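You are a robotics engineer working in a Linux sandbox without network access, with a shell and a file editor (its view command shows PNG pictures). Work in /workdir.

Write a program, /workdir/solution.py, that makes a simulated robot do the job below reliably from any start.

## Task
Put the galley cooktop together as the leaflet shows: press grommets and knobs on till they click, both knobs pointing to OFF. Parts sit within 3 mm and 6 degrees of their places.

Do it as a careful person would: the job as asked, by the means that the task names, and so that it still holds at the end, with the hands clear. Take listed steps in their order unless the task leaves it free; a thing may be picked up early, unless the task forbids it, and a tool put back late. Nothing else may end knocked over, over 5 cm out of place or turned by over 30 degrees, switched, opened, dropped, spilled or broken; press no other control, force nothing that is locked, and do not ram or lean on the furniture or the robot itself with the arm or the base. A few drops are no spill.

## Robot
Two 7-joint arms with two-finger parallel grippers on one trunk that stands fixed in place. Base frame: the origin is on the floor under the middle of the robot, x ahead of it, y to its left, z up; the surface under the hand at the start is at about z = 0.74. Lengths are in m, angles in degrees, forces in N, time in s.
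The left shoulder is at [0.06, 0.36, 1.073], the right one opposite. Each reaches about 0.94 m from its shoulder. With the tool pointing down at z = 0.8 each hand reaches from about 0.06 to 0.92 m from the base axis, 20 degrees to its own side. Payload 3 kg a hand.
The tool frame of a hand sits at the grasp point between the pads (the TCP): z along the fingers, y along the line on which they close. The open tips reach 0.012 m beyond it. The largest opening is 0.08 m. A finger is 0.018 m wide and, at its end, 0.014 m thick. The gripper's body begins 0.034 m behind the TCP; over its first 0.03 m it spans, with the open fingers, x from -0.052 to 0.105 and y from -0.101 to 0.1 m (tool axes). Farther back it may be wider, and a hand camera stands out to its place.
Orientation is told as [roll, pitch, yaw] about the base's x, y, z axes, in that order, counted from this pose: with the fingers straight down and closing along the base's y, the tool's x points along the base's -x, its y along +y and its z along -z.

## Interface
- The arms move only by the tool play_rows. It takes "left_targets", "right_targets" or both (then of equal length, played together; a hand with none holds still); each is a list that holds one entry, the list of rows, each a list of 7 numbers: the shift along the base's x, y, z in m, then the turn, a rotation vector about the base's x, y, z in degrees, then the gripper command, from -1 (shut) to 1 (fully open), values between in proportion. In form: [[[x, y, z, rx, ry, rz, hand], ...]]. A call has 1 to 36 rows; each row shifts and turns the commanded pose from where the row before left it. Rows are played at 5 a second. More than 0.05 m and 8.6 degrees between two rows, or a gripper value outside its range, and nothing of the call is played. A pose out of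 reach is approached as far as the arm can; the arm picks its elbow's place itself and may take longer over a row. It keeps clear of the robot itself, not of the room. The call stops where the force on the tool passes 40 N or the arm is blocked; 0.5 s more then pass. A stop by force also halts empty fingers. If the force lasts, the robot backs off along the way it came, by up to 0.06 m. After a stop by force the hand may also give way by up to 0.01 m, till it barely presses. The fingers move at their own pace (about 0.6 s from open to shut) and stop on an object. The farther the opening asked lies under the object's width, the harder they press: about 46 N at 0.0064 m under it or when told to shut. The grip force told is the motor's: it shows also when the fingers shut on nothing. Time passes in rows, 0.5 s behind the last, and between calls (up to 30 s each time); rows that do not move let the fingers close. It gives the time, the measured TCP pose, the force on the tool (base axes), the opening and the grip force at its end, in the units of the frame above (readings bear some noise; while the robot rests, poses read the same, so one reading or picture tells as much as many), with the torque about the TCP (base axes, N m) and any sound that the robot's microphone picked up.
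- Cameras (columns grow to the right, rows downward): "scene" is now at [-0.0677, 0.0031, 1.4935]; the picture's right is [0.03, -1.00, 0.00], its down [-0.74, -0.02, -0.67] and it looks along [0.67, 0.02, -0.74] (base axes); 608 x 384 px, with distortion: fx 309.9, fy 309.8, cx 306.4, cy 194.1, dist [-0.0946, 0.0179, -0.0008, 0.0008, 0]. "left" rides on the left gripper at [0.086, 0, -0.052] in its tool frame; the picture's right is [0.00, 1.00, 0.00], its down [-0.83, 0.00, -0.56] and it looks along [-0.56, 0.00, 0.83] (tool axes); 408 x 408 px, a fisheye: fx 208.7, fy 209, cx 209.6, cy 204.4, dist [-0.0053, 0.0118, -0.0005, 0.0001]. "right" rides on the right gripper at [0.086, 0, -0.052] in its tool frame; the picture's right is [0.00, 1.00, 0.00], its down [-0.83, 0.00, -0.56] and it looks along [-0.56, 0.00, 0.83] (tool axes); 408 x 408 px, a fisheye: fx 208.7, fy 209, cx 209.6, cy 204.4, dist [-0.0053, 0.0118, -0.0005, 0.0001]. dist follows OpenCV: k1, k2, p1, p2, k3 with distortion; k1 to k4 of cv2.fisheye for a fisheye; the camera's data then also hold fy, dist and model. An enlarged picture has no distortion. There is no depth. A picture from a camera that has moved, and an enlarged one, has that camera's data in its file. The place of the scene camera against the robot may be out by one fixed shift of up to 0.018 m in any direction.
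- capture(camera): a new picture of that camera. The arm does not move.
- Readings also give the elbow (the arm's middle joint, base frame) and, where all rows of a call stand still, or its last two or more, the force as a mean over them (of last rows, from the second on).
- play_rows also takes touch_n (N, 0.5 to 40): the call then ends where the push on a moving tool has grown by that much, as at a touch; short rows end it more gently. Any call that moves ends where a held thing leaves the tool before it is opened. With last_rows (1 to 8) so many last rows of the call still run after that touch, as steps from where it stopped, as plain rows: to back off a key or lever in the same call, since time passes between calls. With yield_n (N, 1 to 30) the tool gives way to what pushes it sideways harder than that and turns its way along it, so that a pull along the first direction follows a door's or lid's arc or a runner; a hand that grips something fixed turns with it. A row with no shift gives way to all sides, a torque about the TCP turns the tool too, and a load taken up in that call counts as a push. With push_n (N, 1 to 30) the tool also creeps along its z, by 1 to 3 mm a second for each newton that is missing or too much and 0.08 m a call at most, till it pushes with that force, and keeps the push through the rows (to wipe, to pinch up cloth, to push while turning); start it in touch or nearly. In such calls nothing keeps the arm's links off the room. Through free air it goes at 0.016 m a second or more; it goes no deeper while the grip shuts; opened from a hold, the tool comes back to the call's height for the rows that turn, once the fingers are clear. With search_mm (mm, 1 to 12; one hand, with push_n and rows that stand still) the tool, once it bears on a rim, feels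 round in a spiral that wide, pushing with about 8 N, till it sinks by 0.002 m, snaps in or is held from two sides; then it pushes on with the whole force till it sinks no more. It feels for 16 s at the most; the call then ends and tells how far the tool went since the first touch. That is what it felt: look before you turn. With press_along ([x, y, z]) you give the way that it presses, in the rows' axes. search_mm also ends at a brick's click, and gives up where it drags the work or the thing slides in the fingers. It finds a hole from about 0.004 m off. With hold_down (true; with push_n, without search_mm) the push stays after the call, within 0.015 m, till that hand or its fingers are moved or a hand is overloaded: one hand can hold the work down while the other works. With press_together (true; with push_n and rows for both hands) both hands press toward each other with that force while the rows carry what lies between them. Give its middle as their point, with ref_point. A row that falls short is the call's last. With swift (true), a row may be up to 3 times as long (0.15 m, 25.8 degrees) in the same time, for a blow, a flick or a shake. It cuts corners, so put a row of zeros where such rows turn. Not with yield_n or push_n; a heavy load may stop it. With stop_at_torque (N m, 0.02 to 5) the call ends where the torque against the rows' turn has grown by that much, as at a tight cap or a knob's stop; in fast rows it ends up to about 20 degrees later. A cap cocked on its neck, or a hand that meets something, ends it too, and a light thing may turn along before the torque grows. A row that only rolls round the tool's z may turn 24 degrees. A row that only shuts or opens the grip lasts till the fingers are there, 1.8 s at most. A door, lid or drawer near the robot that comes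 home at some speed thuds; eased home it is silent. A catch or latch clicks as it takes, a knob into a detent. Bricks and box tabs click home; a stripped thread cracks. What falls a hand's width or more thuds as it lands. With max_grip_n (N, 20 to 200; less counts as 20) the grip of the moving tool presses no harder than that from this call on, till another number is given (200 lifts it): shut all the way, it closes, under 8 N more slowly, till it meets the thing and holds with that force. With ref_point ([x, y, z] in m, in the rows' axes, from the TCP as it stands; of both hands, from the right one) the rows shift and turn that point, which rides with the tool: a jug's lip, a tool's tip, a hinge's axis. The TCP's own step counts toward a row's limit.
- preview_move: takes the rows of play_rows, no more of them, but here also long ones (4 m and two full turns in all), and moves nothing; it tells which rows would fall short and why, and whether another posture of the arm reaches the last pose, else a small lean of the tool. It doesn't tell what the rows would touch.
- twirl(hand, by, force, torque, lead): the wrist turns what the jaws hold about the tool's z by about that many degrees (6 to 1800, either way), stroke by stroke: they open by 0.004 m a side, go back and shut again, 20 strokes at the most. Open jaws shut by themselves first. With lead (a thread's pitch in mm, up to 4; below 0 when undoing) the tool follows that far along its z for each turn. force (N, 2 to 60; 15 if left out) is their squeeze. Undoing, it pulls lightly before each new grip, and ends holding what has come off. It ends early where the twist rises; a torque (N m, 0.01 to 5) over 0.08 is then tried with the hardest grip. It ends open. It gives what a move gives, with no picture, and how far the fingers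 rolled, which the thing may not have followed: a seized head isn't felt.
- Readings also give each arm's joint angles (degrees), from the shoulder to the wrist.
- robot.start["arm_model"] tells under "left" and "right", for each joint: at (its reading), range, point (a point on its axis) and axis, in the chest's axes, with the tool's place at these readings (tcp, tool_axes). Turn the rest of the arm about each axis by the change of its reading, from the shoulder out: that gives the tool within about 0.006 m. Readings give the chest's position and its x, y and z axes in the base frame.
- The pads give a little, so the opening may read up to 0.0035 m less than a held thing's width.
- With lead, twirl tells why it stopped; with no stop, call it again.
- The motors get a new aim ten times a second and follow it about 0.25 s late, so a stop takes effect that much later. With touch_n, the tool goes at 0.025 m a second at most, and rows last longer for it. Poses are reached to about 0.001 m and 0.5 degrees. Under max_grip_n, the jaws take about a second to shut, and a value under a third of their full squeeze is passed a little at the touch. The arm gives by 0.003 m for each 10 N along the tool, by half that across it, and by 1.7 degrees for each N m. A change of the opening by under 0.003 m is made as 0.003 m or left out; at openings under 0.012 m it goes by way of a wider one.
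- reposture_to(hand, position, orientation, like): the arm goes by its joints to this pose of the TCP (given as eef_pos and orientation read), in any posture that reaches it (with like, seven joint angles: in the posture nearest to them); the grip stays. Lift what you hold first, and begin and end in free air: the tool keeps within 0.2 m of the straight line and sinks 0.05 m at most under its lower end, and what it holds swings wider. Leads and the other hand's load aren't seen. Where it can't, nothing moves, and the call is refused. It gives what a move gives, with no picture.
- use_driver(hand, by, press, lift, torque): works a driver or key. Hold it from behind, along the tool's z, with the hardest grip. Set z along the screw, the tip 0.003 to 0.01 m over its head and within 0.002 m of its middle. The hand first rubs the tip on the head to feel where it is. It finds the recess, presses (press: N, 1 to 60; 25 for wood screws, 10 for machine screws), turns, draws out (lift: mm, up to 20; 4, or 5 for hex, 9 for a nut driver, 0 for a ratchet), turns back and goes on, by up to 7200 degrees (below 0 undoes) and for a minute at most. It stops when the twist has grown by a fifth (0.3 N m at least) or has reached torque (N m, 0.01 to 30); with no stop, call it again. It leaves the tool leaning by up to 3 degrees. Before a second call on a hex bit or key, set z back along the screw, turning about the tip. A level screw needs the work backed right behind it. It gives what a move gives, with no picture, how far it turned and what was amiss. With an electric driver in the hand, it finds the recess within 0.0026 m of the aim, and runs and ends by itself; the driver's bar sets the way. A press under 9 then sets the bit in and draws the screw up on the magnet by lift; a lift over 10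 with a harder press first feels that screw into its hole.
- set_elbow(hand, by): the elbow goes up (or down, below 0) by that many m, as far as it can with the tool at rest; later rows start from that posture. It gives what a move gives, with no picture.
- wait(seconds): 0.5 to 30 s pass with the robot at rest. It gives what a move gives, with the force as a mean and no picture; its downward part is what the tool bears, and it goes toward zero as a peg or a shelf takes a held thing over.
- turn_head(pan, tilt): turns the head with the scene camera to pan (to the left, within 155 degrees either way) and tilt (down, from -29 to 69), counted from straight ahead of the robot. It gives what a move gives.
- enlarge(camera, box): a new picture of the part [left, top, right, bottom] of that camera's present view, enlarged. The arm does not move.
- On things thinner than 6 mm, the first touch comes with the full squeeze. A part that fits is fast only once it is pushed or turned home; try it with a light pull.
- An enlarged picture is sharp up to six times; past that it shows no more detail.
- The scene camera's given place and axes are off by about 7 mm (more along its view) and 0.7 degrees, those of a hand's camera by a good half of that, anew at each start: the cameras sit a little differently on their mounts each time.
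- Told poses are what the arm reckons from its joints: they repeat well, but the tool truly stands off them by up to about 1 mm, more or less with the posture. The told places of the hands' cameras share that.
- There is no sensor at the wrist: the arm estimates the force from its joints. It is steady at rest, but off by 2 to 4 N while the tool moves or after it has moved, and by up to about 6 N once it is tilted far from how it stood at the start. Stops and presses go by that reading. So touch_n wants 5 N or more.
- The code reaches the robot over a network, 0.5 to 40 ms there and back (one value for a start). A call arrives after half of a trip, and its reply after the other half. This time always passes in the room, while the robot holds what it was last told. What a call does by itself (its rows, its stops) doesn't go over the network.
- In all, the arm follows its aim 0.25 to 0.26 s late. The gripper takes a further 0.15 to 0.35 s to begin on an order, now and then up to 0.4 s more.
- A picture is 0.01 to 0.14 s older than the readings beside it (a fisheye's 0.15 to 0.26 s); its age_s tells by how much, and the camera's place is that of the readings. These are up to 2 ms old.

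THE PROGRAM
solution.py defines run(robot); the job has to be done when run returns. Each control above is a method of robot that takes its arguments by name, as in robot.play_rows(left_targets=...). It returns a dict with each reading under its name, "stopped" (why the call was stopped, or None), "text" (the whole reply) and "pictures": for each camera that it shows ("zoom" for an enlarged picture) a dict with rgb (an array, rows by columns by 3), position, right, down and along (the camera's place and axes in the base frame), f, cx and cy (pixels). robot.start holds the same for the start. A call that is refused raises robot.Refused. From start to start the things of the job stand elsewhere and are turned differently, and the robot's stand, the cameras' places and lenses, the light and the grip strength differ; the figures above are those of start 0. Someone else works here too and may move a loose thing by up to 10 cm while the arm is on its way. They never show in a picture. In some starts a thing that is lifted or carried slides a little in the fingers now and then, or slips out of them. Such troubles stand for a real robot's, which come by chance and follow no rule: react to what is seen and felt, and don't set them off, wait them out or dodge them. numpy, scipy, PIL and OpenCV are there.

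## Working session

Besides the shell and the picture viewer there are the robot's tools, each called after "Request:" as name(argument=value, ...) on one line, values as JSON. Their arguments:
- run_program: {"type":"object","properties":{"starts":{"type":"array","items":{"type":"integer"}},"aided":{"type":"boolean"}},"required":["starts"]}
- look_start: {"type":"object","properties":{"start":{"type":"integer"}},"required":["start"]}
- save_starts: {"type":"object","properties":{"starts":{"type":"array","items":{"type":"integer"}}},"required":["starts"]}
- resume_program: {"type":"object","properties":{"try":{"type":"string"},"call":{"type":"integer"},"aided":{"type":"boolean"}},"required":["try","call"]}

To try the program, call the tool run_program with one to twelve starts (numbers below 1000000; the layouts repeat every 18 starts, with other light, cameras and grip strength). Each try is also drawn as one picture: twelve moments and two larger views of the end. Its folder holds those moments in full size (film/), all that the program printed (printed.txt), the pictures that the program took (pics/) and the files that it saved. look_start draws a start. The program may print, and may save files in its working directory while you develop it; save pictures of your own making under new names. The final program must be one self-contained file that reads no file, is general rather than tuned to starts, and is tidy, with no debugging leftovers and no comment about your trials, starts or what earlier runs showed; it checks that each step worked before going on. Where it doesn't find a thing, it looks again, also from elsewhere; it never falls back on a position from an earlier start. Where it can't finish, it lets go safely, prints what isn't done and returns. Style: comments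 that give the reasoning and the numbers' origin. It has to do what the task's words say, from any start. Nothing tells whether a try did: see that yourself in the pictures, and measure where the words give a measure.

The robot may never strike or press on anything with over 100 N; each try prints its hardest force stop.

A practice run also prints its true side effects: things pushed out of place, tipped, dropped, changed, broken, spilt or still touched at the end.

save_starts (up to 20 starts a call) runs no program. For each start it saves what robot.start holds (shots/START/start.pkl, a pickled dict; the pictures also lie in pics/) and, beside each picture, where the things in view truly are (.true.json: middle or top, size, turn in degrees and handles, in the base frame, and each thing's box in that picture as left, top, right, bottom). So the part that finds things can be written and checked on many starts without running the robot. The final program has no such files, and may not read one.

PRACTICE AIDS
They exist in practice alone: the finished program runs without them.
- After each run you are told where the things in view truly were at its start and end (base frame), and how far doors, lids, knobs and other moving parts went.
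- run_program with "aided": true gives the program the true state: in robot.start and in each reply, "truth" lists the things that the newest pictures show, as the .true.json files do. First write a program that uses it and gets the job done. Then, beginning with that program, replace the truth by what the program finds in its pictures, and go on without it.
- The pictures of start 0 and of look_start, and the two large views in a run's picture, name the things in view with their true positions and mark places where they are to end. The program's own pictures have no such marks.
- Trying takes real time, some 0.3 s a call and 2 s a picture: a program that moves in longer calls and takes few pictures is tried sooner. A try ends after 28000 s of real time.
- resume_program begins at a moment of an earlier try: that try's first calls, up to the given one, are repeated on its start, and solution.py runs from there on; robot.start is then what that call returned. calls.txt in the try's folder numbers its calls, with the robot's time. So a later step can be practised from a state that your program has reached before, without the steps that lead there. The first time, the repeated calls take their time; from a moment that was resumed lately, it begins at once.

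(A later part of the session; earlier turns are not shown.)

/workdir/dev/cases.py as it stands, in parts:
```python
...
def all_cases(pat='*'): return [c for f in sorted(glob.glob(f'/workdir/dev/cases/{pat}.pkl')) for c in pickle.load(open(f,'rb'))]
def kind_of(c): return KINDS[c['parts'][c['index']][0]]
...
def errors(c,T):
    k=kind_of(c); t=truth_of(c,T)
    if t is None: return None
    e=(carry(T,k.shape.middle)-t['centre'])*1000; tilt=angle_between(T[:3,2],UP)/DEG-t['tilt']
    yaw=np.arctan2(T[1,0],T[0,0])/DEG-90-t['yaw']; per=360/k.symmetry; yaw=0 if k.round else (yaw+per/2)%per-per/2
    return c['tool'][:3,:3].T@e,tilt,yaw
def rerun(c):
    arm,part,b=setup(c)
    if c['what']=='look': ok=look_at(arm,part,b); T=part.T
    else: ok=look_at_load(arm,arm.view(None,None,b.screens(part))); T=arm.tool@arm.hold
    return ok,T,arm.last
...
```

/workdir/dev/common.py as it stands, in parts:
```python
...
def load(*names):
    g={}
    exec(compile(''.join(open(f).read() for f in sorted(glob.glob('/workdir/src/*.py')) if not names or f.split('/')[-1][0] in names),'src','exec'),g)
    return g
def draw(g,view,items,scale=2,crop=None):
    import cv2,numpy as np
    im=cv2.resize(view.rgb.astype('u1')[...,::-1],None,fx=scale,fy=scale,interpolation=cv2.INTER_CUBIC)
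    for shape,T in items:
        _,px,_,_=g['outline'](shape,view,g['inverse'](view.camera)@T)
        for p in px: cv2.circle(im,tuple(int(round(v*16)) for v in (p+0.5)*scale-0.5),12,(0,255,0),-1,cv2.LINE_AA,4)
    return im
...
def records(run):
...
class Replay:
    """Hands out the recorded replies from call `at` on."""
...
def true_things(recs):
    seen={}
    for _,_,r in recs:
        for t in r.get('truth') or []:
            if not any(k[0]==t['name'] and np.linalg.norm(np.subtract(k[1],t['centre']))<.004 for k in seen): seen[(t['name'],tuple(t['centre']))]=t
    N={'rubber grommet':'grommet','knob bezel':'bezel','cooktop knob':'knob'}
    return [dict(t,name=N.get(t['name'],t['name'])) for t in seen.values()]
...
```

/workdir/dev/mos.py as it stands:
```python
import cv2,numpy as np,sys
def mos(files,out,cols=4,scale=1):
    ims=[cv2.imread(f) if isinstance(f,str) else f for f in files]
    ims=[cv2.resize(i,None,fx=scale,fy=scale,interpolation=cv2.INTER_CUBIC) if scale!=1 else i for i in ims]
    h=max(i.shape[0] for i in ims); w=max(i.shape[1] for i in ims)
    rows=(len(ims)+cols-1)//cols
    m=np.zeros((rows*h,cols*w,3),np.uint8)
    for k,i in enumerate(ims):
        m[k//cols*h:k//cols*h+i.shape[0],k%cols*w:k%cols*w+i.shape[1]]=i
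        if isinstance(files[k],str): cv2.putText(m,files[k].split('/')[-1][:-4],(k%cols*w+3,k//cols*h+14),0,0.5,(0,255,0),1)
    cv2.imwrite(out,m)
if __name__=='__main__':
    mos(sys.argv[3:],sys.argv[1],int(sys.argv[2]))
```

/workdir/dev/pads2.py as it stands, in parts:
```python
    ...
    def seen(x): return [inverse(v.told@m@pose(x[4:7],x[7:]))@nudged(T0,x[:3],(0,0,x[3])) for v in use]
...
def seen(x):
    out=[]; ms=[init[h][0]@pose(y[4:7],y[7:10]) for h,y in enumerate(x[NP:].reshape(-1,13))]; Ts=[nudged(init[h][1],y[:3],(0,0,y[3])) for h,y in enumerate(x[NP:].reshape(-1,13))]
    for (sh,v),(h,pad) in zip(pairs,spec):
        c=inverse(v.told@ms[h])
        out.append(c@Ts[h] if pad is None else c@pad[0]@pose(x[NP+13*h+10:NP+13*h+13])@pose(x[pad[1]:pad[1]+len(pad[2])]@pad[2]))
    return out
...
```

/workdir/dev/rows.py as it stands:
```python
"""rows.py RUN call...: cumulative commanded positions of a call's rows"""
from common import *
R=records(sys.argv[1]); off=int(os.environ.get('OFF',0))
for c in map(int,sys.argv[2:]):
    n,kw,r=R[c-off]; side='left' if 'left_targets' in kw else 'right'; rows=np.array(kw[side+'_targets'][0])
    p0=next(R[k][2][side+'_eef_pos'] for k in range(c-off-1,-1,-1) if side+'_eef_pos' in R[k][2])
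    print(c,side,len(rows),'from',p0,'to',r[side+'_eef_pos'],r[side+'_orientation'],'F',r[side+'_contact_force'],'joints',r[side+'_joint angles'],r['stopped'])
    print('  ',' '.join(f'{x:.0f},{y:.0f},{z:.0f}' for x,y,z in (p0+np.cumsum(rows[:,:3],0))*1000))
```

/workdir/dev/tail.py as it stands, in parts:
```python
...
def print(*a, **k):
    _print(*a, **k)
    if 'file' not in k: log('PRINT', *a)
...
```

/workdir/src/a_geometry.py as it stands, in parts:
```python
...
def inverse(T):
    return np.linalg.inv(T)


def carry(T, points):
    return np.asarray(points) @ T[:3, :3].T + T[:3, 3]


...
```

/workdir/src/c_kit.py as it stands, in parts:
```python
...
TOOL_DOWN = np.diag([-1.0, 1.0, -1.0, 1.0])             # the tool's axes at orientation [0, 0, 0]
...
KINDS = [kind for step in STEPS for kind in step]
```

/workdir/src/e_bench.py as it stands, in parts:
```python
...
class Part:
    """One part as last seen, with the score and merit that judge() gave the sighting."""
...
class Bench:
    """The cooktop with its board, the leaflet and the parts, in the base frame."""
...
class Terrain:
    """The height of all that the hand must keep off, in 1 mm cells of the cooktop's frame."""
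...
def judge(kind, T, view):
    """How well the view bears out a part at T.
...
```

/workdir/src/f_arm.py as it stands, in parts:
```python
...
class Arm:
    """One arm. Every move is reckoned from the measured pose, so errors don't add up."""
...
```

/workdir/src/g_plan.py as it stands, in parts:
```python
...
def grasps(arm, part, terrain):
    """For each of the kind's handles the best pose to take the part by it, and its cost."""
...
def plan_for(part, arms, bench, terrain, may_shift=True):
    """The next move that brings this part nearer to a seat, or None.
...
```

```bash
cd /workdir/dev; export OMP_NUM_THREADS=1; ./L 014_start37 18 26; echo; ./L 014_start48 78 104 | tail -12; echo; ./L 014_start53 322 345; python - <<'E'
from common import *
R=records('014_start53')
for i,(n,kw,r) in enumerate(R):
    if 'out of reach' in r['text']: print(i,n,{k:(v if len(str(v))<200 else '..') for k,v in r.items() if k not in('truth','pictures') and not k.startswith(('left_','right_','chest'))}, r['text'][:600]); break
E
```

```text
[20 55s] calibrated right mount [-0.5,-5.6,9.2] [0,0.2,-0.1] cooktop [410.4,129.5,796.6] [0,0,-0.3]
[22 55s] plan grommet mid[437.6,-308,749.5] tilt77 right cost 5.3 seat None grasp [428.9,-312.3,759.4] rpy[15,3,12] place [344.3,119.8,813.6] rpy[0,-10,60]
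[24 60s] look True score 1.28 grommet mid[438.6,-309.2,748.2] tilt77 moved [1,-1.2,-1.3]
[24 60s] plan grommet mid[438.6,-309.2,748.2] tilt77 None
[24 60s] plan grommet mid[438.6,-309.2,748.2] tilt77 None
[24 60s] PRINT Looking round again: there is no way to take the grommet.
 missing ['bezel']

[80 202s] look True score 1.31 grommet mid[635.3,169.7,799.6] tilt0 moved [0,0.2,1.7]
[80 202s] offset 1.8 mm 0.0 deg
[80 202s] press grommet mid[634.7,170.1,798.1] tilt0
[84 218s] ! {'push_n': 30,'press_along': [0,0,-1]} None snap 
[85 219s] plan grommet mid[632.5,-408.9,750.1] tilt180 None
[85 219s] PRINT Looking round again: no part that is needed next can be taken.
 missing ['large burner disc']
[103 323s] by hand 
[103 323s] plan grommet mid[632.6,-409,749.3] tilt175 None
[103 323s] PRINT Looking round again: no part that is needed next can be taken.
 missing ['large burner disc']

[323 468s] lowered True off [0.7,0.4,-0.4]
[326 471s] look True score 1.19 bezel mid[323.9,139.2,801.3] tilt0 moved [0.4,0.2,0]
[326 471s] offset 0.4 mm 0.0 deg
[328 477s] ! preview_move {} None left hand would fall short: row 8 (row 8: the arm would meet the other arm; short by 0.01 m and 1.0 degrees; no clear posture reaches the last pose from her
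[329 477s] ! preview_move {} None left hand would fall short: row 8 (row 8: the arm would meet the robot's body; short by 0.039 m and 1.0 degrees; no clear posture reaches the last pose from
[331 477s] plan bezel mid[249.3,-352.3,750.7] tilt17 left cost 7.7 seat None grasp [245.2,-355.9,759.8] rpy[4,-3,-131] place [379.8,317.6,764.1] rpy[0,-20,-120]
[335 490s] look True score 1.31 bezel mid[250.2,-352.6,750.7] tilt17 moved [0.9,-0.3,0]
[337 490s] plan bezel mid[250.2,-352.6,750.7] tilt17 left cost 5.2 seat None grasp [246.2,-356.3,759.8] rpy[4,-3,-129] place [379.8,317.6,764.1] rpy[0,-20,-120]
[340 494s] gripped 0.0428 38.9 off [-0.6,-0.2,0.4]
[342 499s] ! {} the held thing left the tool 
[342 499s] PRINT Looking round again: the left arm was stopped: stopped in row 16 (left hand): the held thing left the tool; the commanded pose is now the measured one.
 missing ['bezel']
33 play_rows {'stopped': None, 'text': '..', 'clock': 70.9, 'right hand out of reach, approached as far as the arm can': 'row 5 (row 5: the arm would meet the other arm; short by 0.021 m and 3.0 degrees)', "right joints allow a turn about the tool's z of": [10.0, -200.0], 'head pan, tilt': [4.0, 53.0]} clock: 70.9
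left_eef_pos: [0.3597, 0.7209, 1.0999]
left_orientation: [-0.1, 0.1, 0.0]
left_contact_force: [1.1, -0.3, 0.0]
left_moment: [-0.02, 0.0, 0.16]
left_gripper_width: 0.06
left_grasp_force: 0.0
left_joint angles: [-15.6, -17.4, -32.1, 130.2, -10.0, 65.2, -42.2]
left_elbow: [0.021, 0.3952, 1.3951]
right_eef_pos: [0.2464, 0.1955, 0.948]
right_orientation: [0.1, 33.5, 116.9]
right_contact_force: [2.5, -1.1, -1.2]
right_moment: [-0.12, 0.27, -0.18]
right_gripper_width: 0.06
right_grasp_force: 0.1
right_joint angles: [26.0, 65.8, 80.5, 89.0, -68.7, 115.0, -6.3]
right_elbow: [0.288, -0.158, 
```

```bash
cd /workdir/dev; export OMP_NUM_THREADS=1; ./L 014_start45 335 346; cat > knobs.py <<'E'
from cases import *
C=[c for c in all_cases() if kind_of(c).name=='knob' and c['what']!='drift']
ims=[]
for c in C:
    if c['run'] in('014_start45',) and c['call']>350: continue
    ok,T,v=rerun(c); e=errors(c,T); s=judge(kind_of(c),T,v)[0]
    print(c['run'],c['call'],c['what'],ok,f'{s:.2f}',e and (e[0],round(e[1],1),round(e[2],1)))
    im=draw(g,v,[(kind_of(c).shape,T)] if 'd' in sys.argv else [],1); cv2.putText(im,f"{c['run'][-2:]} {c['call']}",(4,16),0,.5,(0,255,0),1); ims.append(im)
mos(ims[:20],'m.png',5)
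E
python knobs.py
```

```text
[336 427s] plan knob mid[493.2,-201,759] tilt22 left cost 0.4 seat 0 grasp [493.9,-200.7,761.3] rpy[-4,-12,10] place [573.9,188.5,820.7] rpy[0,10,-105]
[338 432s] look True score 0.88 knob mid[494.7,-199.4,759] tilt23 moved [1.5,1.6,-0.1]
[340 432s] plan knob mid[494.7,-199.4,759] tilt23 left cost 0.1 seat 0 grasp [495.4,-199.3,761.3] rpy[-1,-13,6] place [573.9,188.5,820.7] rpy[0,10,-105]
[343 437s] gripped 0.0341 47.1 off [0.7,-0.3,-0.6]
[345 442s] load True score 0.09 w 0.0338 shift [3.3,0.3,-1.5] turn [1.2,-6.9,6.2]
[345 442s] PRINT Looking round again: there is no place for the knob as it is held.
[345 442s] PRINT Setting it down where it is: there is no place for the knob as it is held.
 missing ['knob']
013_start20 336 look True 1.19 (array([-1.2, -0.5, -0.3]), np.float64(0.8), np.float64(-1.7))
013_start20 343 load True 1.16 (array([ 0.1, -1.2,  0.2]), np.float64(-0.3), np.float64(2.0))
013_start20 349 look True 1.50 (array([ 0.6, -0.8, -0.4]), np.float64(0.9), np.float64(1.3))
013_start20 361 look True 0.82 (array([ 1. ,  0. , -0.6]), np.float64(-0.0), np.float64(-1.3))
013_start20 368 load True 0.39 (array([ 0.3, -0.1,  1.4]), np.float64(1.7), np.float64(1.2))
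013_start20 375 look True 0.35 (array([ 1.8, -0.2,  0.1]), np.float64(1.5), np.float64(2.2))
014_start39 302 look True 1.80 (array([ 0.3, -0. ,  0. ]), np.float64(0.1), np.float64(4.5))
014_start39 309 load True 2.23 (array([ 1.5,  1.1, -0.3]), np.float64(0.5), np.float64(0.2))
014_start39 315 look True 1.76 (array([1.2, 1.6, 0.1]), np.float64(0.2), np.float64(-0.0))
014_start39 323 look True 1.24 (array([-0.5,  1.1, -0.4]), np.float64(0.2), np.float64(0.8))
014_start39 330 load True 1.76 (array([-1.2,  0.9,  0.1]), np.float64(0.1), np.float64(1.3))
014_start39 336 look True 1.69 (array([-0.5,  0. , -0.3]), np.float64(0.4), np.float64(0.8))
014_start41 327 look True 0.98 (array([-1.4,  1.7, -0.6]), np.float64(0.6), np.float64(-5.9))
014_start41 334 load True 1.18 (array([-1.2,  1.3, -1.3]), np.float64(-0.5), np.float64(1.4))
014_start41 341 look True 1.13 (array([-1.1,  1. , -2. ]), np.float64(0.3), np.float64(-0.1))
014_start41 349 look True 0.16 (array([-1.1,  0. , -0.9]), np.float64(0.5), np.float64(-2.1))
014_start41 356 load True 0.53 (array([-0.8, -0.2, -1.6]), np.float64(1.3), np.float64(-4.8))
014_start41 362 look True 0.91 (array([-1.2,  0.1, -2.2]), np.float64(0.4), np.float64(-2.5))
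014_start45 338 look True 0.88 (array([-1.3,  2.4, -0.9]), np.float64(0.7), np.float64(-5.8))
014_start45 345 load True 0.09 (array([ 2.6,  0.6, -2.3]), np.float64(6.4), np.float64(-9.0))
```

View /workdir/dev/m.png

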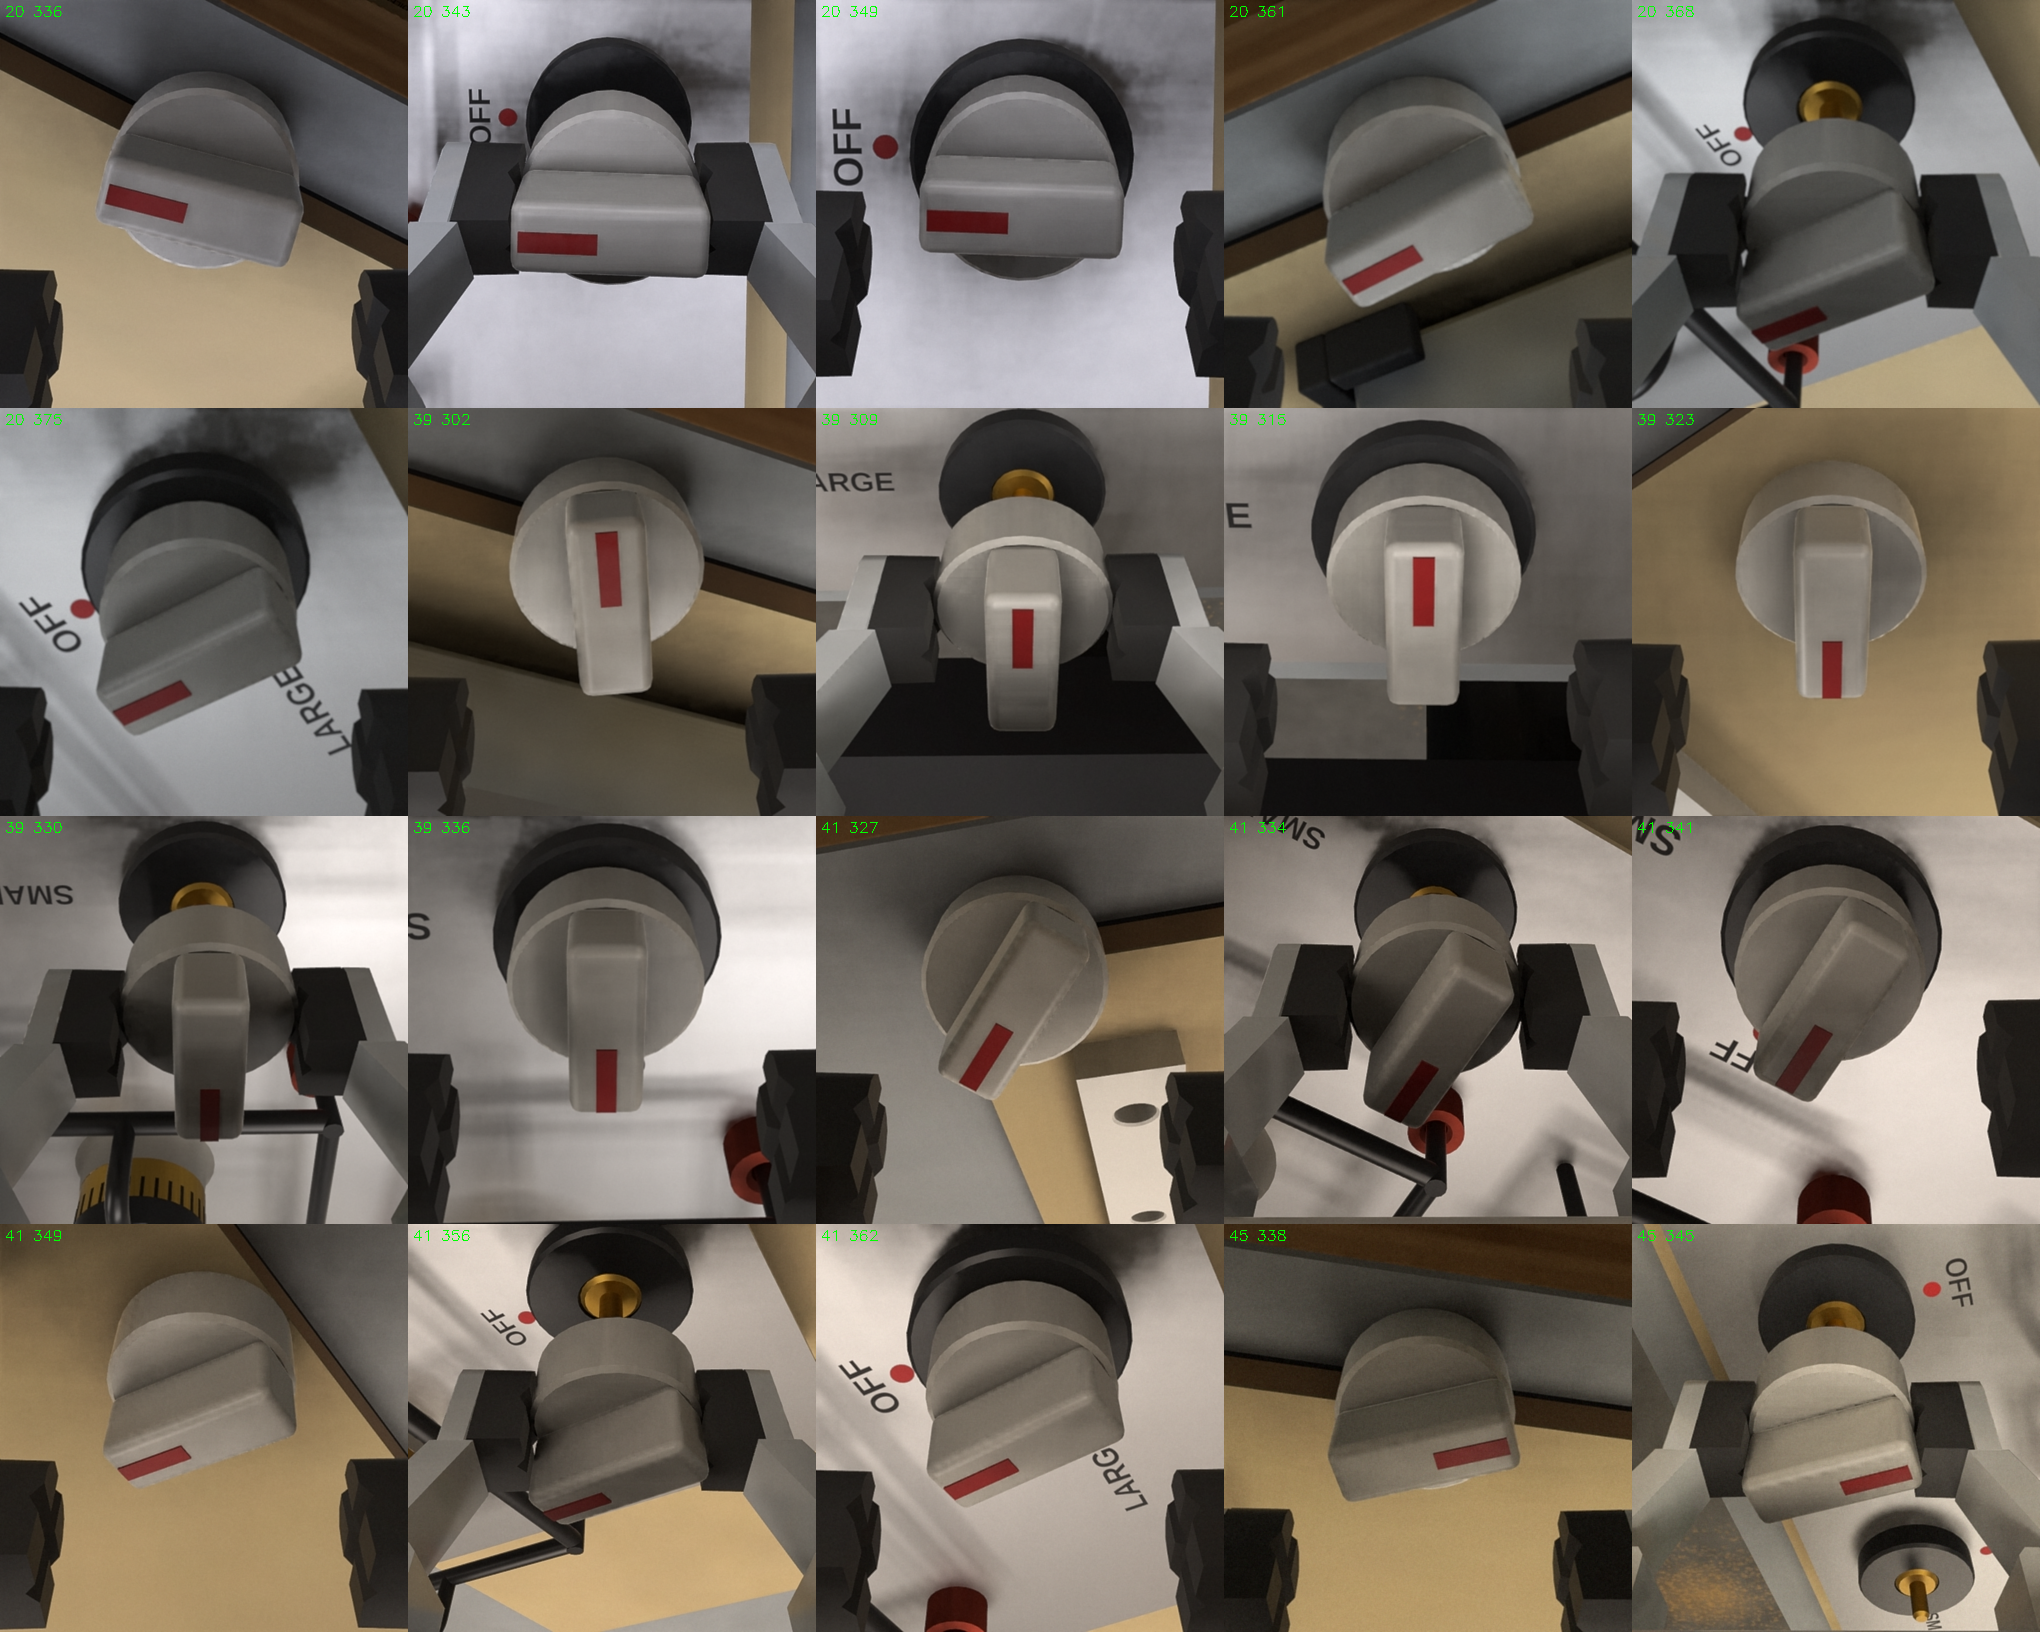

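```bash
cd /workdir/dev; export OMP_NUM_THREADS=1; python - <<'E'
from common import *
for run,name,lo in (('014_start53','knob bezel',335),('014_start53','small burner disc',215),('014_start36','pan support',220),('014_start45','cooktop knob',343)):
    R=records(run); seen=set(); print(run,name)
    for i,(n,kw,r) in enumerate(R):
        for t in r.get('truth') or []:
            if t['name']==name:
                k=(tuple(np.round(t['centre'],3)),round(t['tilt']))
                if k not in seen and i>=lo: print('  ',i,t['centre'],t['tilt'],t['yaw'])
                seen.add(k)
    print([ (t['centre'],t['yaw']) for t in R[0][2]['truth'] if t['name']=='cooktop body'])
    for i in (222,342,228):
        if i<len(R) and R[i][2].get('stopped'): print(i,{k:v for k,v in R[i][2].items() if k.endswith(('pos','width','grasp_force')) or k=='heard'})
E
python rows.py 014_start53 222 342; python rows.py 014_start36 228
```

```text
014_start53 knob bezel
   340 [0.249, -0.352, 0.75] 17 24.0
   341 [0.249, -0.352, 0.803] 17 24.0
   342 [0.34, 0.174, 0.801] 0 146.0
   342 [0.279, -0.094, 0.753] 0 -55.0
   511 [0.34, 0.175, 0.801] 0 146.0
   512 [0.325, 0.097, 0.829] 7 -86.0
   513 [0.319, 0.082, 0.816] 0 -124.0
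   515 [0.323, 0.082, 0.805] 0 -127.0
   516 [0.323, 0.081, 0.801] 0 -127.0
   529 [0.324, 0.082, 0.801] 0 -127.0
   530 [0.325, 0.023, 0.825] 44 173.0
   532 [0.32, -0.038, 0.817] 44 -158.0
   534 [0.32, -0.038, 0.815] 42 -157.0
   535 [0.321, -0.033, 0.801] 0 -155.0
[([0.41, 0.08, 0.783], -90.0)]
222 {'left_eef_pos': [0.3599, 0.7198, 1.101], 'left_gripper_width': 0.0, 'left_grasp_force': 0.1, 'right_eef_pos': [0.4266, -0.2431, 0.8285], 'right_gripper_width': 0.0184, 'right_grasp_force': 0.1}
342 {'left_eef_pos': [0.2954, -0.0619, 0.8022], 'left_gripper_width': 0.0, 'left_grasp_force': 29.6, 'right_eef_pos': [0.3599, -0.7198, 1.0998], 'right_gripper_width': 0.054, 'right_grasp_force': 0.1}
014_start53 small burner disc
   221 [0.426, -0.246, 0.756] 0 -90.0
   222 [0.423, -0.242, 0.756] 0 -91.0
   241 [0.424, -0.242, 0.757] 0 -91.0
   242 [0.441, -0.003, 0.842] 0 -151.0
   245 [0.442, -0.002, 0.83] 1 -155.0
   246 [0.442, -0.002, 0.822] 0 -156.0
   247 [0.442, -0.002, 0.821] 0 -156.0
   342 [0.457, 0.031, 0.821] 0 -156.0
[([0.41, 0.08, 0.783], -90.0)]
222 {'left_eef_pos': [0.3599, 0.7198, 1.101], 'left_gripper_width': 0.0, 'left_grasp_force': 0.1, 'right_eef_pos': [0.4266, -0.2431, 0.8285], 'right_gripper_width': 0.0184, 'right_grasp_force': 0.1}
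342 {'left_eef_pos': [0.2954, -0.0619, 0.8022], 'left_gripper_width': 0.0, 'left_grasp_force': 29.6, 'right_eef_pos': [0.3599, -0.7198, 1.0998], 'right_gripper_width': 0.054, 'right_grasp_force': 0.1}
014_start36 pan support
   228 [0.692, 0.165, 0.795] 25 -19.0
   274 [0.538, 0.347, 0.772] 0 -70.0
   275 [0.643, 0.06, 0.844] 2 -180.0
   275 [0.69, 0.156, 0.795] 25 -14.0
   277 [0.641, 0.244, 0.796] 18 -122.0
   277 [0.688, 0.161, 0.795] 25 -18.0
   279 [0.641, 0.244, 0.797] 18 -123.0
   280 [0.641, 0.243, 0.796] 18 -122.0
   325 [0.642, 0.243, 0.797] 18 -122.0
   326 [0.643, 0.06, 0.844] 1 90.0
   326 [0.689, 0.149, 0.795] 25 -16.0
   329 [0.643, 0.062, 0.835] 2 90.0
   330 [0.643, 0.063, 0.831] 5 90.0
   330 [0.689, 0.148, 0.795] 25 -16.0
   331 [0.644, 0.067, 0.826] 6 94.0
   331 [0.69, 0.145, 0.795] 25 -15.0
   378 [0.644, 0.066, 0.827] 6 94.0
   379 [0.642, 0.062, 0.844] 0 90.0
   382 [0.642, 0.062, 0.835] 0 90.0
   383 [0.643, 0.063, 0.83] 4 90.0
   384 [0.639, 0.061, 0.828] 6 89.0
   384 [0.69, 0.14, 0.795] 25 -20.0
   385 [0.691, 0.14, 0.795] 25 -20.0
   432 [0.643, 0.061, 0.844] 0 90.0
   435 [0.643, 0.063, 0.835] 0 90.0
   436 [0.643, 0.063, 0.83] 3 90.0
   437 [0.642, 0.064, 0.827] 7 92.0
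   437 [0.691, 0.139, 0.795] 25 -20.0
   438 [0.642, 0.064, 0.826] 6 92.0
   484 [0.643, 0.064, 0.826] 6 92.0
   488 [0.643, 0.062, 0.835] 0 90.0
   490 [0.642, 0.061, 0.827] 5 90.0
   538 [0.642, 0.061, 0.843] 5 0.0
   538 [0.71, 0.13, 0.796] 20 -23.0
   540 [0.668, 0.246, 0.788] 12 149.0
   540 [0.745, 0.138, 0.791] 25 -26.0
   542 [0.671, 0.25, 0.772] 0 150.0
   542 [0.749, 0.134, 0.791] 25 -27.0
[([0.61, -0.02, 0.783], -90.0)]
228 {'left_eef_pos': [0.6948, 0.1618, 0.8856], 'left_gripper_width': 0.0, 'left_grasp_force': 29.6, 'right_eef_pos': [0.3609, -0.7199, 1.1006], 'right_gripper_width': 0.0675, 'right_grasp_force': 0.1}
014_start45 cooktop knob
   343 [0.494, -0.2, 0.758] 22 25.0
   344 [0.574, 0.191, 0.844] 1 -87.0
   345 [0.574, 0.191, 0.843] 1 -87.0
   346 [0.575, 0.19, 0.82] 1 -87.0
   347 [0.574, 0.19, 0.82] 0 -87.0
   394 [0.575, 0.182, 0.846] 1 -91.0
   394 [0.571, 0.203, 0.821] 8 -87.0
   395 [0.573, 0.189, 0.846] 1 -90.0
   395 [0.569, 0.21, 0.821] 8 -87.0
   397 [0.574, 0.189, 0.846] 1 -90.0
   398 [0.576, 0.187, 0.841] 1 -89.0
   398 [0.569, 0.209, 0.819] 1 -74.0
   399 [0.577, 0.187, 0.842] 1 -89.0
   399 [0.569, 0.209, 0.819] 0 -74.0
   400 [0.576, 0.184, 0.841] 1 -88.0
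   401 [0.576, 0.184, 0.852] 1 -88.0
   402 [0.575, 0.188, 0.845] 0 -89.0
   405 [0.575, 0.187, 0.844] 4 -89.0
   406 [0.574, 0.187, 0.844] 5 -89.0
   407 [0.573, 0.187, 0.844] 3 -87.0
   408 [0.571, 0.188, 0.854] 3 -87.0
   409 [0.574, 0.187, 0.846] 3 -87.0
   412 [0.575, 0.187, 0.845] 1 -89.0
   413 [0.576, 0.187, 0.845] 1 -89.0
   414 [0.575, 0.186, 0.845] 1 -90.0
   415 [0.574, 0.187, 0.856] 1 -89.0
   415 [0.57, 0.209, 0.819] 0 -74.0
   416 [0.568, 0.13, 0.824] 1 -179.0
   418 [0.569, 0.129, 0.811] 1 -179.0
   419 [0.568, 0.13, 0.81] 0 -179.0
   442 [0.575, 0.189, 0.843] 1 -87.0
   444 [0.574, 0.189, 0.845] 6 -88.0
   446 [0.574, 0.19, 0.845] 1 -88.0
   448 [0.574, 0.188, 0.844] 6 -88.0
   450 [0.57, 0.25, 0.824] 1 -27.0
   452 [0.569, 0.249, 0.817] 1 -27.0
   454 [0.569, 0.249, 0.831] 1 -27.0
   455 [0.569, 0.249, 0.826] 1 -27.0
   459 [0.569, 0.249, 0.83] 1 -28.0
   460 [0.568, 0.249, 0.826] 1 -28.0
   462 [0.57, 0.249, 0.816] 1 -26.0
   463 [0.57, 0.249, 0.817] 1 -26.0
   464 [0.57, 0.249, 0.83] 1 -26.0
   465 [0.57, 0.248, 0.817] 1 -26.0
   466 [0.571, 0.249, 0.81] 0 -27.0
   484 [0.571, 0.25, 0.81] 0 -27.0
   485 [0.575, 0.07, 0.843] 0 -89.0
   488 [0.573, 0.07, 0.832] 0 -89.0
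   489 [0.574, 0.069, 0.827] 0 -89.0
   490 [0.576, 0.067, 0.827] 1 -86.0
   491 [0.575, 0.067, 0.836] 1 -87.0
   492 [0.575, 0.07, 0.843] 1 -89.0
   495 [0.572, 0.068, 0.832] 0 -89.0
   496 [0.573, 0.068, 0.827] 0 -89.0
   497 [0.569, 0.13, 0.81] 0 -179.0
   497 [0.574, 0.066, 0.827] 0 -89.0
   498 [0.574, 0.068, 0.837] 0 -88.0
   499 [0.574, 0.069, 0.843] 0 -89.0
   502 [0.573, 0.07, 0.833] 0 -88.0
   503 [0.573, 0.07, 0.827] 0 -88.0
   504 [0.576, 0.068, 0.827] 1 -84.0
   505 [0.576, 0.069, 0.837] 1 -84.0
   506 [0.57, 0.01, 0.824] 1 -27.0
   508 [0.569, 0.009, 0.813] 0 -29.0
   509 [0.57, 0.009, 0.81] 0 -30.0
   530 [0.575, 0.07, 0.844] 0 -91.0
   533 [0.576, 0.072, 0.832] 0 -91.0
   534 [0.576, 0.072, 0.83] 1 -91.0
   535 [0.571, 0.063, 0.827] 3 -89.0
   536 [0.569, 0.063, 0.836] 3 -89.0
   537 [0.575, 0.072, 0.844] 3 -91.0
   540 [0.574, 0.073, 0.832] 0 -91.0
   541 [0.576, 0.073, 0.83] 1 -91.0
   542 [0.58, 0.07, 0.819] 9 -92.0
   543 [0.593, 0.072, 0.815] 21 -126.0
   563 [0.57, 0.01, 0.824] 0 150.0
   565 [0.57, 0.011, 0.814] 1 151.0
   566 [0.57, 0.011, 0.81] 0 151.0
   579 [0.573, 0.07, 0.844] 1 -90.0
   582 [0.575, 0.071, 0.833] 0 -90.0
   583 [0.575, 0.07, 0.819] 2 -91.0
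   584 [0.578, 0.064, 0.816] 27 -92.0
   632 [0.601, 0.121, 0.81] 0 -56.0
   632 [0.575, 0.19, 0.845] 16 -91.0
   634 [0.573, 0.188, 0.844] 0 -91.0
   637 [0.574, 0.188, 0.832] 0 -91.0
   638 [0.575, 0.188, 0.827] 0 -91.0
   639 [0.574, 0.19, 0.827] 0 -89.0
   640 [0.572, 0.191, 0.837] 0 -89.0
   641 [0.575, 0.188, 0.844] 0 -91.0
   644 [0.573, 0.188, 0.832] 0 -92.0
   646 [0.57, 0.186, 0.828] 1 -90.0
   647 [0.569, 0.188, 0.837] 0 -90.0
   648 [0.574, 0.189, 0.844] 0 -91.0
   651 [0.573, 0.189, 0.833] 1 -91.0
   652 [0.574, 0.187, 0.827] 0 -91.0
   653 [0.574, 0.19, 0.827] 1 -91.0
   654 [0.572, 0.192, 0.838] 0 -91.0
   655 [0.568, 0.248, 0.824] 0 -151.0
   657 [0.57, 0.249, 0.813] 0 -150.0
   658 [0.57, 0.249, 0.81] 0 -150.0
[([0.66, 0.13, 0.783], -90.0)]
222 {'left_eef_pos': [0.36, 0.7197, 1.1008], 'left_gripper_width': 0.0685, 'left_grasp_force': 0.1, 'right_eef_pos': [0.6002, 0.0097, 0.8136], 'right_gripper_width': 0.057, 'right_grasp_force': 46.9}
222 right 12 from [0.4252, -0.2469, 0.7676] to [0.4266, -0.2431, 0.8285] [0.1, 0.1, 46.1] F [0.9, -0.7, -1.8] joints [-48.3, 11.6, 59.1, 157.1, -31.0, 19.7, -6.4] stopped in row 4 (right hand): the held thing left the tool; the commanded pose is now the measured one
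   425,-247,798 425,-247,828 425,-247,828 435,-220,828 443,-192,828 448,-162,828 452,-131,828 453,-99,831 452,-67,845 448,-33,851 443,-3,853 443,-3,853
342 left 36 from [0.246, -0.3562, 0.8135] to [0.2954, -0.0619, 0.8022] [3.5, -11.8, -119.5] F [-0.6, -2.6, 0.2] joints [-2.0, 36.3, 50.1, 139.5, -61.5, 18.4, -19.3] stopped in row 16 (left hand): the held thing left the tool; the commanded pose is now the measured one
   250,-337,813 254,-318,812 258,-298,811 261,-279,810 265,-260,809 269,-241,808 273,-222,807 277,-202,806 281,-183,805 284,-164,804 288,-145,803 292,-125,802 296,-106,801 300,-87,800 304,-68,799 307,-48,798 311,-29,797 315,-10,796 319,9,795 323,28,794 327,48,793 330,67,792 334,86,791 338,105,790 342,125,789 346,144,788 350,163,787 353,182,786 357,202,785 361,221,784 365,240,783 369,259,782 373,279,781 376,298,780 380,317,779 380,317,779
228 left 20 from [0.7042, 0.2743, 0.7995] to [0.6948, 0.1618, 0.8856] [0.0, 0.2, -124.9] F [0.4, -1.0, -1.0] joints [2.9, 33.9, 16.3, 100.2, -12.4, 47.6, -99.9] stopped in row 12 (left hand): the held thing left the tool; the commanded pose is now the measured one
   704,274,830 704,274,860 704,274,860 704,261,860 704,247,860 703,234,860 702,221,860 701,207,860 700,194,860 698,180,868 696,167,883 694,153,890 691,140,890 688,126,890 685,113,890 682,99,880 678,86,870 674,73,870 670,62,871 670,62,871
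```

```bash
cd /workdir/dev; export OMP_NUM_THREADS=1; python - <<'E'
from common import *
ims=[]
for run,calls in (('014_start37',[24]),('014_start48',range(86,104)),('014_start39',[60]),('014_start41',range(44,54)),('014_start44',[15,16])):
    R=records(run)
    for c in calls:
        for k,p in (R[c][2].get('pictures') or {}).items():
            if k=='zoom' and R[c][1].get('camera')!='scene' and (run!='014_start48' or any(t['name']=='rubber grommet' and t['tilt']>170 for t in R[c][2]['truth'])):
                im=p['rgb'][...,::-1].copy(); cv2.putText(im,f'{run[-2:]} {c}',(4,16),0,.5,(0,255,0),1); ims.append(im)
print(len(ims)); mos(ims[:12],'m.png',4)
E
./L 014_start39 48 60; ./L 014_start41 36 53
```

```text
12
[49 95s] plan grommet mid[421.7,-334.7,757.4] tilt90 right cost 14.7 seat None grasp [422.7,-328.8,766.7] rpy[0,30,80] place [361.6,-85,812.4] rpy[0,-60,-30]
[52 100s] gripped 0.0156 2.5 off [0.2,-0.1,0.6]
[55 111s] load True score 0.80 w 0.0155 shift [0.8,1.4,2.6] turn [0.2,-3.1,-1.1]
[57 113s] lowered True off [0,0.3,-2]
[60 115s] look False score 0.00 grommet mid[369.7,-89.6,806.5] tilt0 moved [0,0,0]
[60 115s] PRINT Looking round again: the grommet isn't where it was set down.
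[36 56s] look True score 0.81 grommet mid[550.3,80.6,805.9] tilt90 moved [0,0.1,-0.3]
[38 56s] plan grommet mid[550.3,80.6,805.9] tilt90 right cost 10.0 seat None grasp [550.3,88,814.8] rpy[0,40,90] place [584.9,-47.1,814.2] rpy[0,-50,120]
[40 59s] look True score 1.01 grommet mid[549.5,81.2,806] tilt90 moved [-0.9,0.6,0.1]
[42 59s] plan grommet mid[549.5,81.2,806] tilt90 right cost 9.2 seat None grasp [549.5,88.6,814.8] rpy[0,40,90] place [584.9,-47.1,814.2] rpy[0,-50,120]
[45 64s] gripped 0.0152 2.3 off [-0.8,1.1,-0.3]
[47 68s] load True score 1.04 w 0.0154 shift [-8.2,0,3.9] turn [-0.6,-16.7,2.8]
[49 70s] load True score 0.93 w 0.0154 shift [6.3,-0.3,-2.5] turn [0.9,7.8,-2.4]
[51 72s] load True score 0.83 w 0.0154 shift [3.6,-0.2,-1.2] turn [0.3,8.5,-1]
[53 73s] load True score 0.97 w 0.0154 shift [-3.7,0.1,3.2] turn [0.3,10,-0.7]
[53 73s] PRINT Looking round again: the grommet keeps shifting in the hand.
```

View /workdir/dev/m.png

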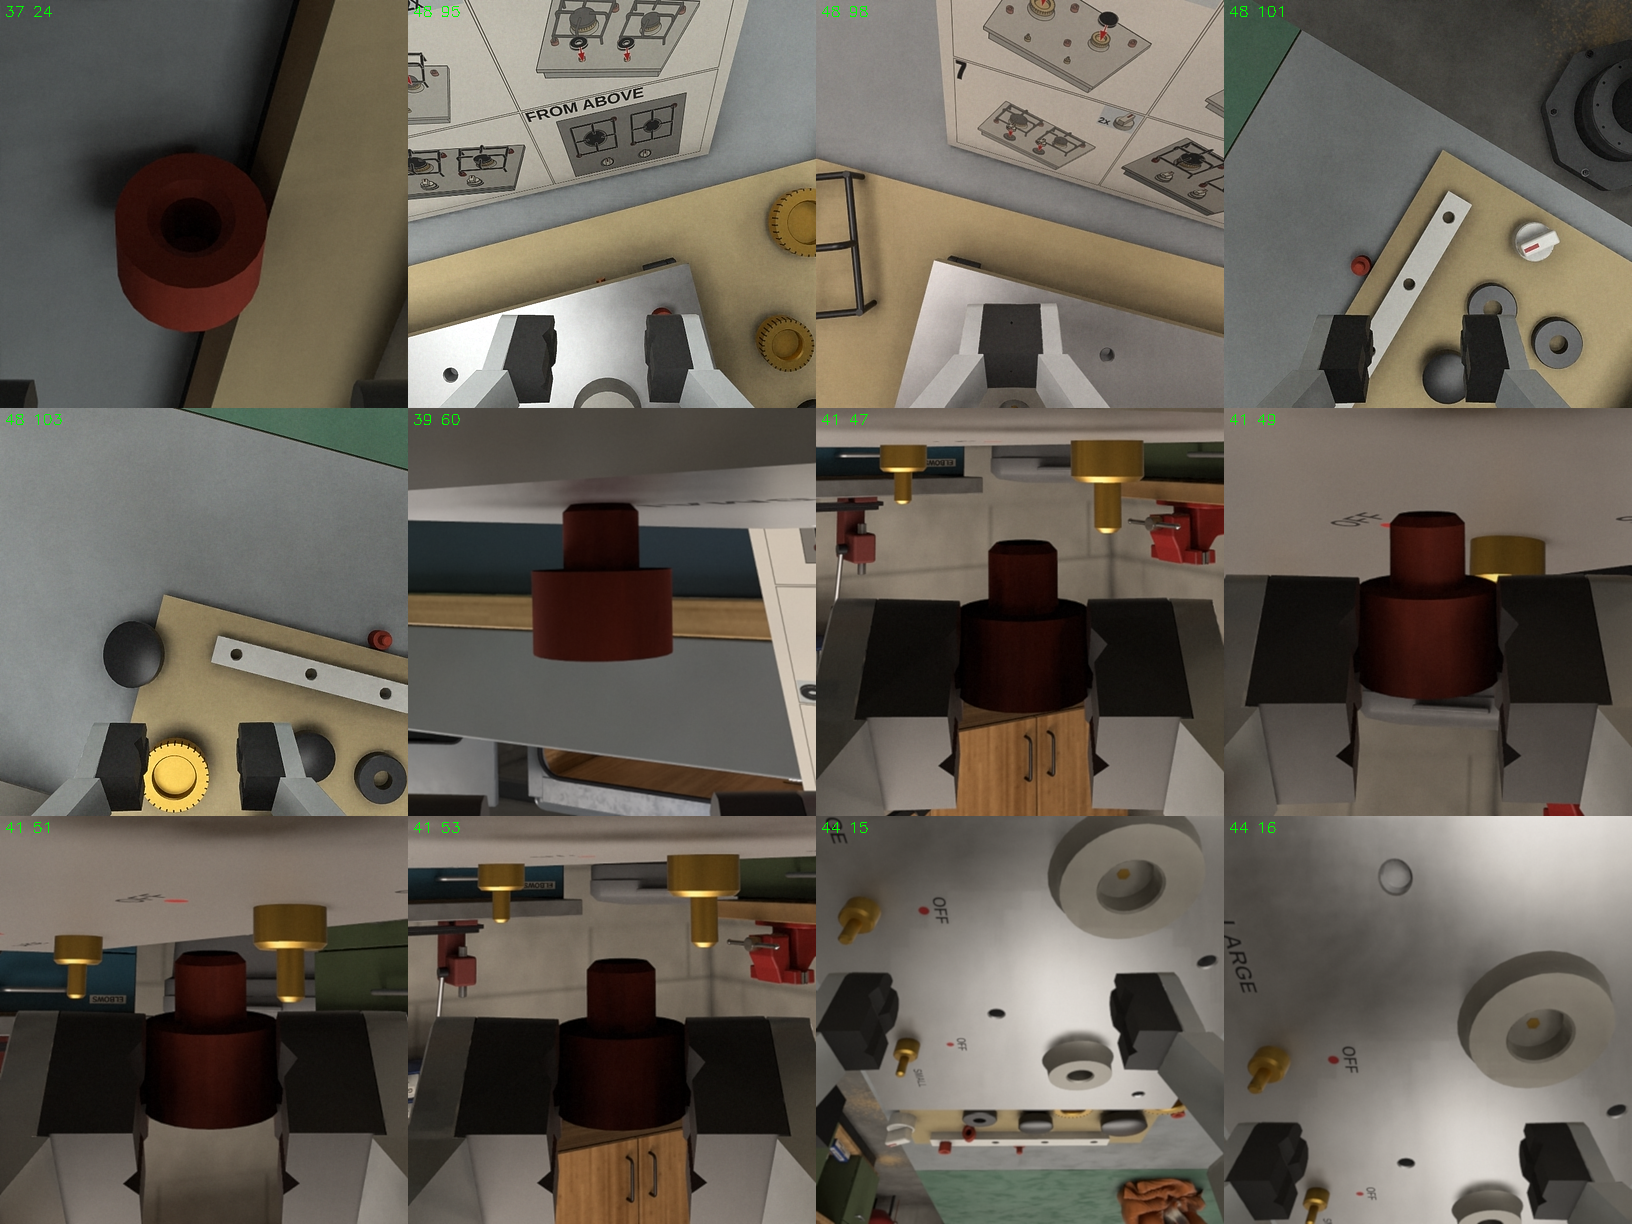

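```bash
cd /workdir/dev; export OMP_NUM_THREADS=1; cat > st.py <<'E'
from common import *
g=load(); globals().update(g)
np.set_printoptions(suppress=True,precision=1,linewidth=200)
def tvec(T): return f'{(T[:3,3]*1000).round().astype(int).tolist()} {Rotation.from_matrix((T@TOOL_DOWN)[:3,:3]).as_euler("xyz",degrees=True).round(0).astype(int).tolist()}'
R0=records('010_start0')
def bench_at(run,call):
    S=pickle.load(open(f'/workdir/runs/{run}/states.pkl','rb')); S=pickle.loads(S[max(c for c in S if c<=call)])
    b=Bench(); b.cooktop,b.leaflet=S['cooktop'],S['leaflet']
    for d in S['parts']:
        p=Part(KINDS[d['kind']],d['T'],d['score'],d['merit']); p.seat,p.fast=d['seat'],d['fast']; b.parts.append(p)
    rb=Replay(R0); arms=[Arm(rb,'left'),Arm(rb,'right')]
    for a,d in zip(arms,S['arms']): a.tool=a.parking; a.mount=d['mount']
    return b,arms
E
python - <<'E'
from st import *
b,arms=bench_at('014_start48',85)
p=[p for p in b.parts if p.kind.name=='grommet' and p.seat is None][0]
ter=Terrain(b,[q for q in b.parts if q is not p]); print(carry(inverse(b.cooktop),p.middle)*1000, b.cooktop[:3,3])
for a in arms:
    tools,costs=grasps(a,p,ter); ok=np.isfinite(costs); print(a.side,ok.sum())
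    for k in np.argsort(costs)[:ok.sum()][:30]: print('  ',round(costs[k],1),tvec(tools[k]))
t=time.time(); pl=plan_for(p,arms,b,ter); print(pl and (tvec(pl.grasp),tvec(pl.target@pl.handle),pl.cost),time.time()-t)
E
```

```text
[ -27.7 -439.5  -47. ] [0.7 0.  0.8]
left 0
right 32
   3.6 [633, -410, 755] [0, 10, 90]
   3.6 [633, -412, 754] [0, 0, 90]
   3.6 [633, -412, 755] [0, 0, 90]
   4.1 [633, -412, 754] [0, 0, -90]
   4.1 [633, -412, 755] [0, 0, -90]
   4.5 [633, -411, 754] [0, 10, 90]
   4.5 [633, -412, 753] [0, 0, 90]
   4.6 [633, -413, 754] [0, 10, -90]
   4.7 [633, -413, 754] [0, -10, 90]
   4.7 [633, -413, 756] [0, 10, 90]
   4.7 [633, -415, 754] [0, 0, 90]
   4.7 [633, -411, 757] [0, 20, 90]
   4.7 [633, -415, 755] [0, 0, 90]
   4.9 [632, -409, 756] [0, 20, 90]
   5.0 [633, -412, 753] [0, 0, -90]
   5.1 [633, -413, 755] [0, 10, 90]
   5.1 [633, -415, 754] [0, 0, -90]
   5.2 [633, -415, 755] [0, 0, -90]
   5.3 [632, -410, 757] [0, 30, 90]
   5.5 [633, -412, 755] [0, 20, 90]
   5.6 [633, -415, 753] [0, 0, 90]
   6.1 [633, -415, 753] [0, 0, -90]
   6.2 [633, -416, 754] [0, 10, -90]
   6.2 [633, -416, 754] [0, -10, 90]
   6.2 [633, -410, 756] [0, 30, 90]
   6.2 [633, -410, 755] [0, -10, -90]
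   6.4 [633, -410, 757] [0, 40, -90]
   7.1 [633, -411, 754] [0, -10, -90]
   7.3 [633, -413, 756] [0, -10, -90]
   7.7 [633, -413, 755] [0, -10, -90]
None 40.407130002975464
```

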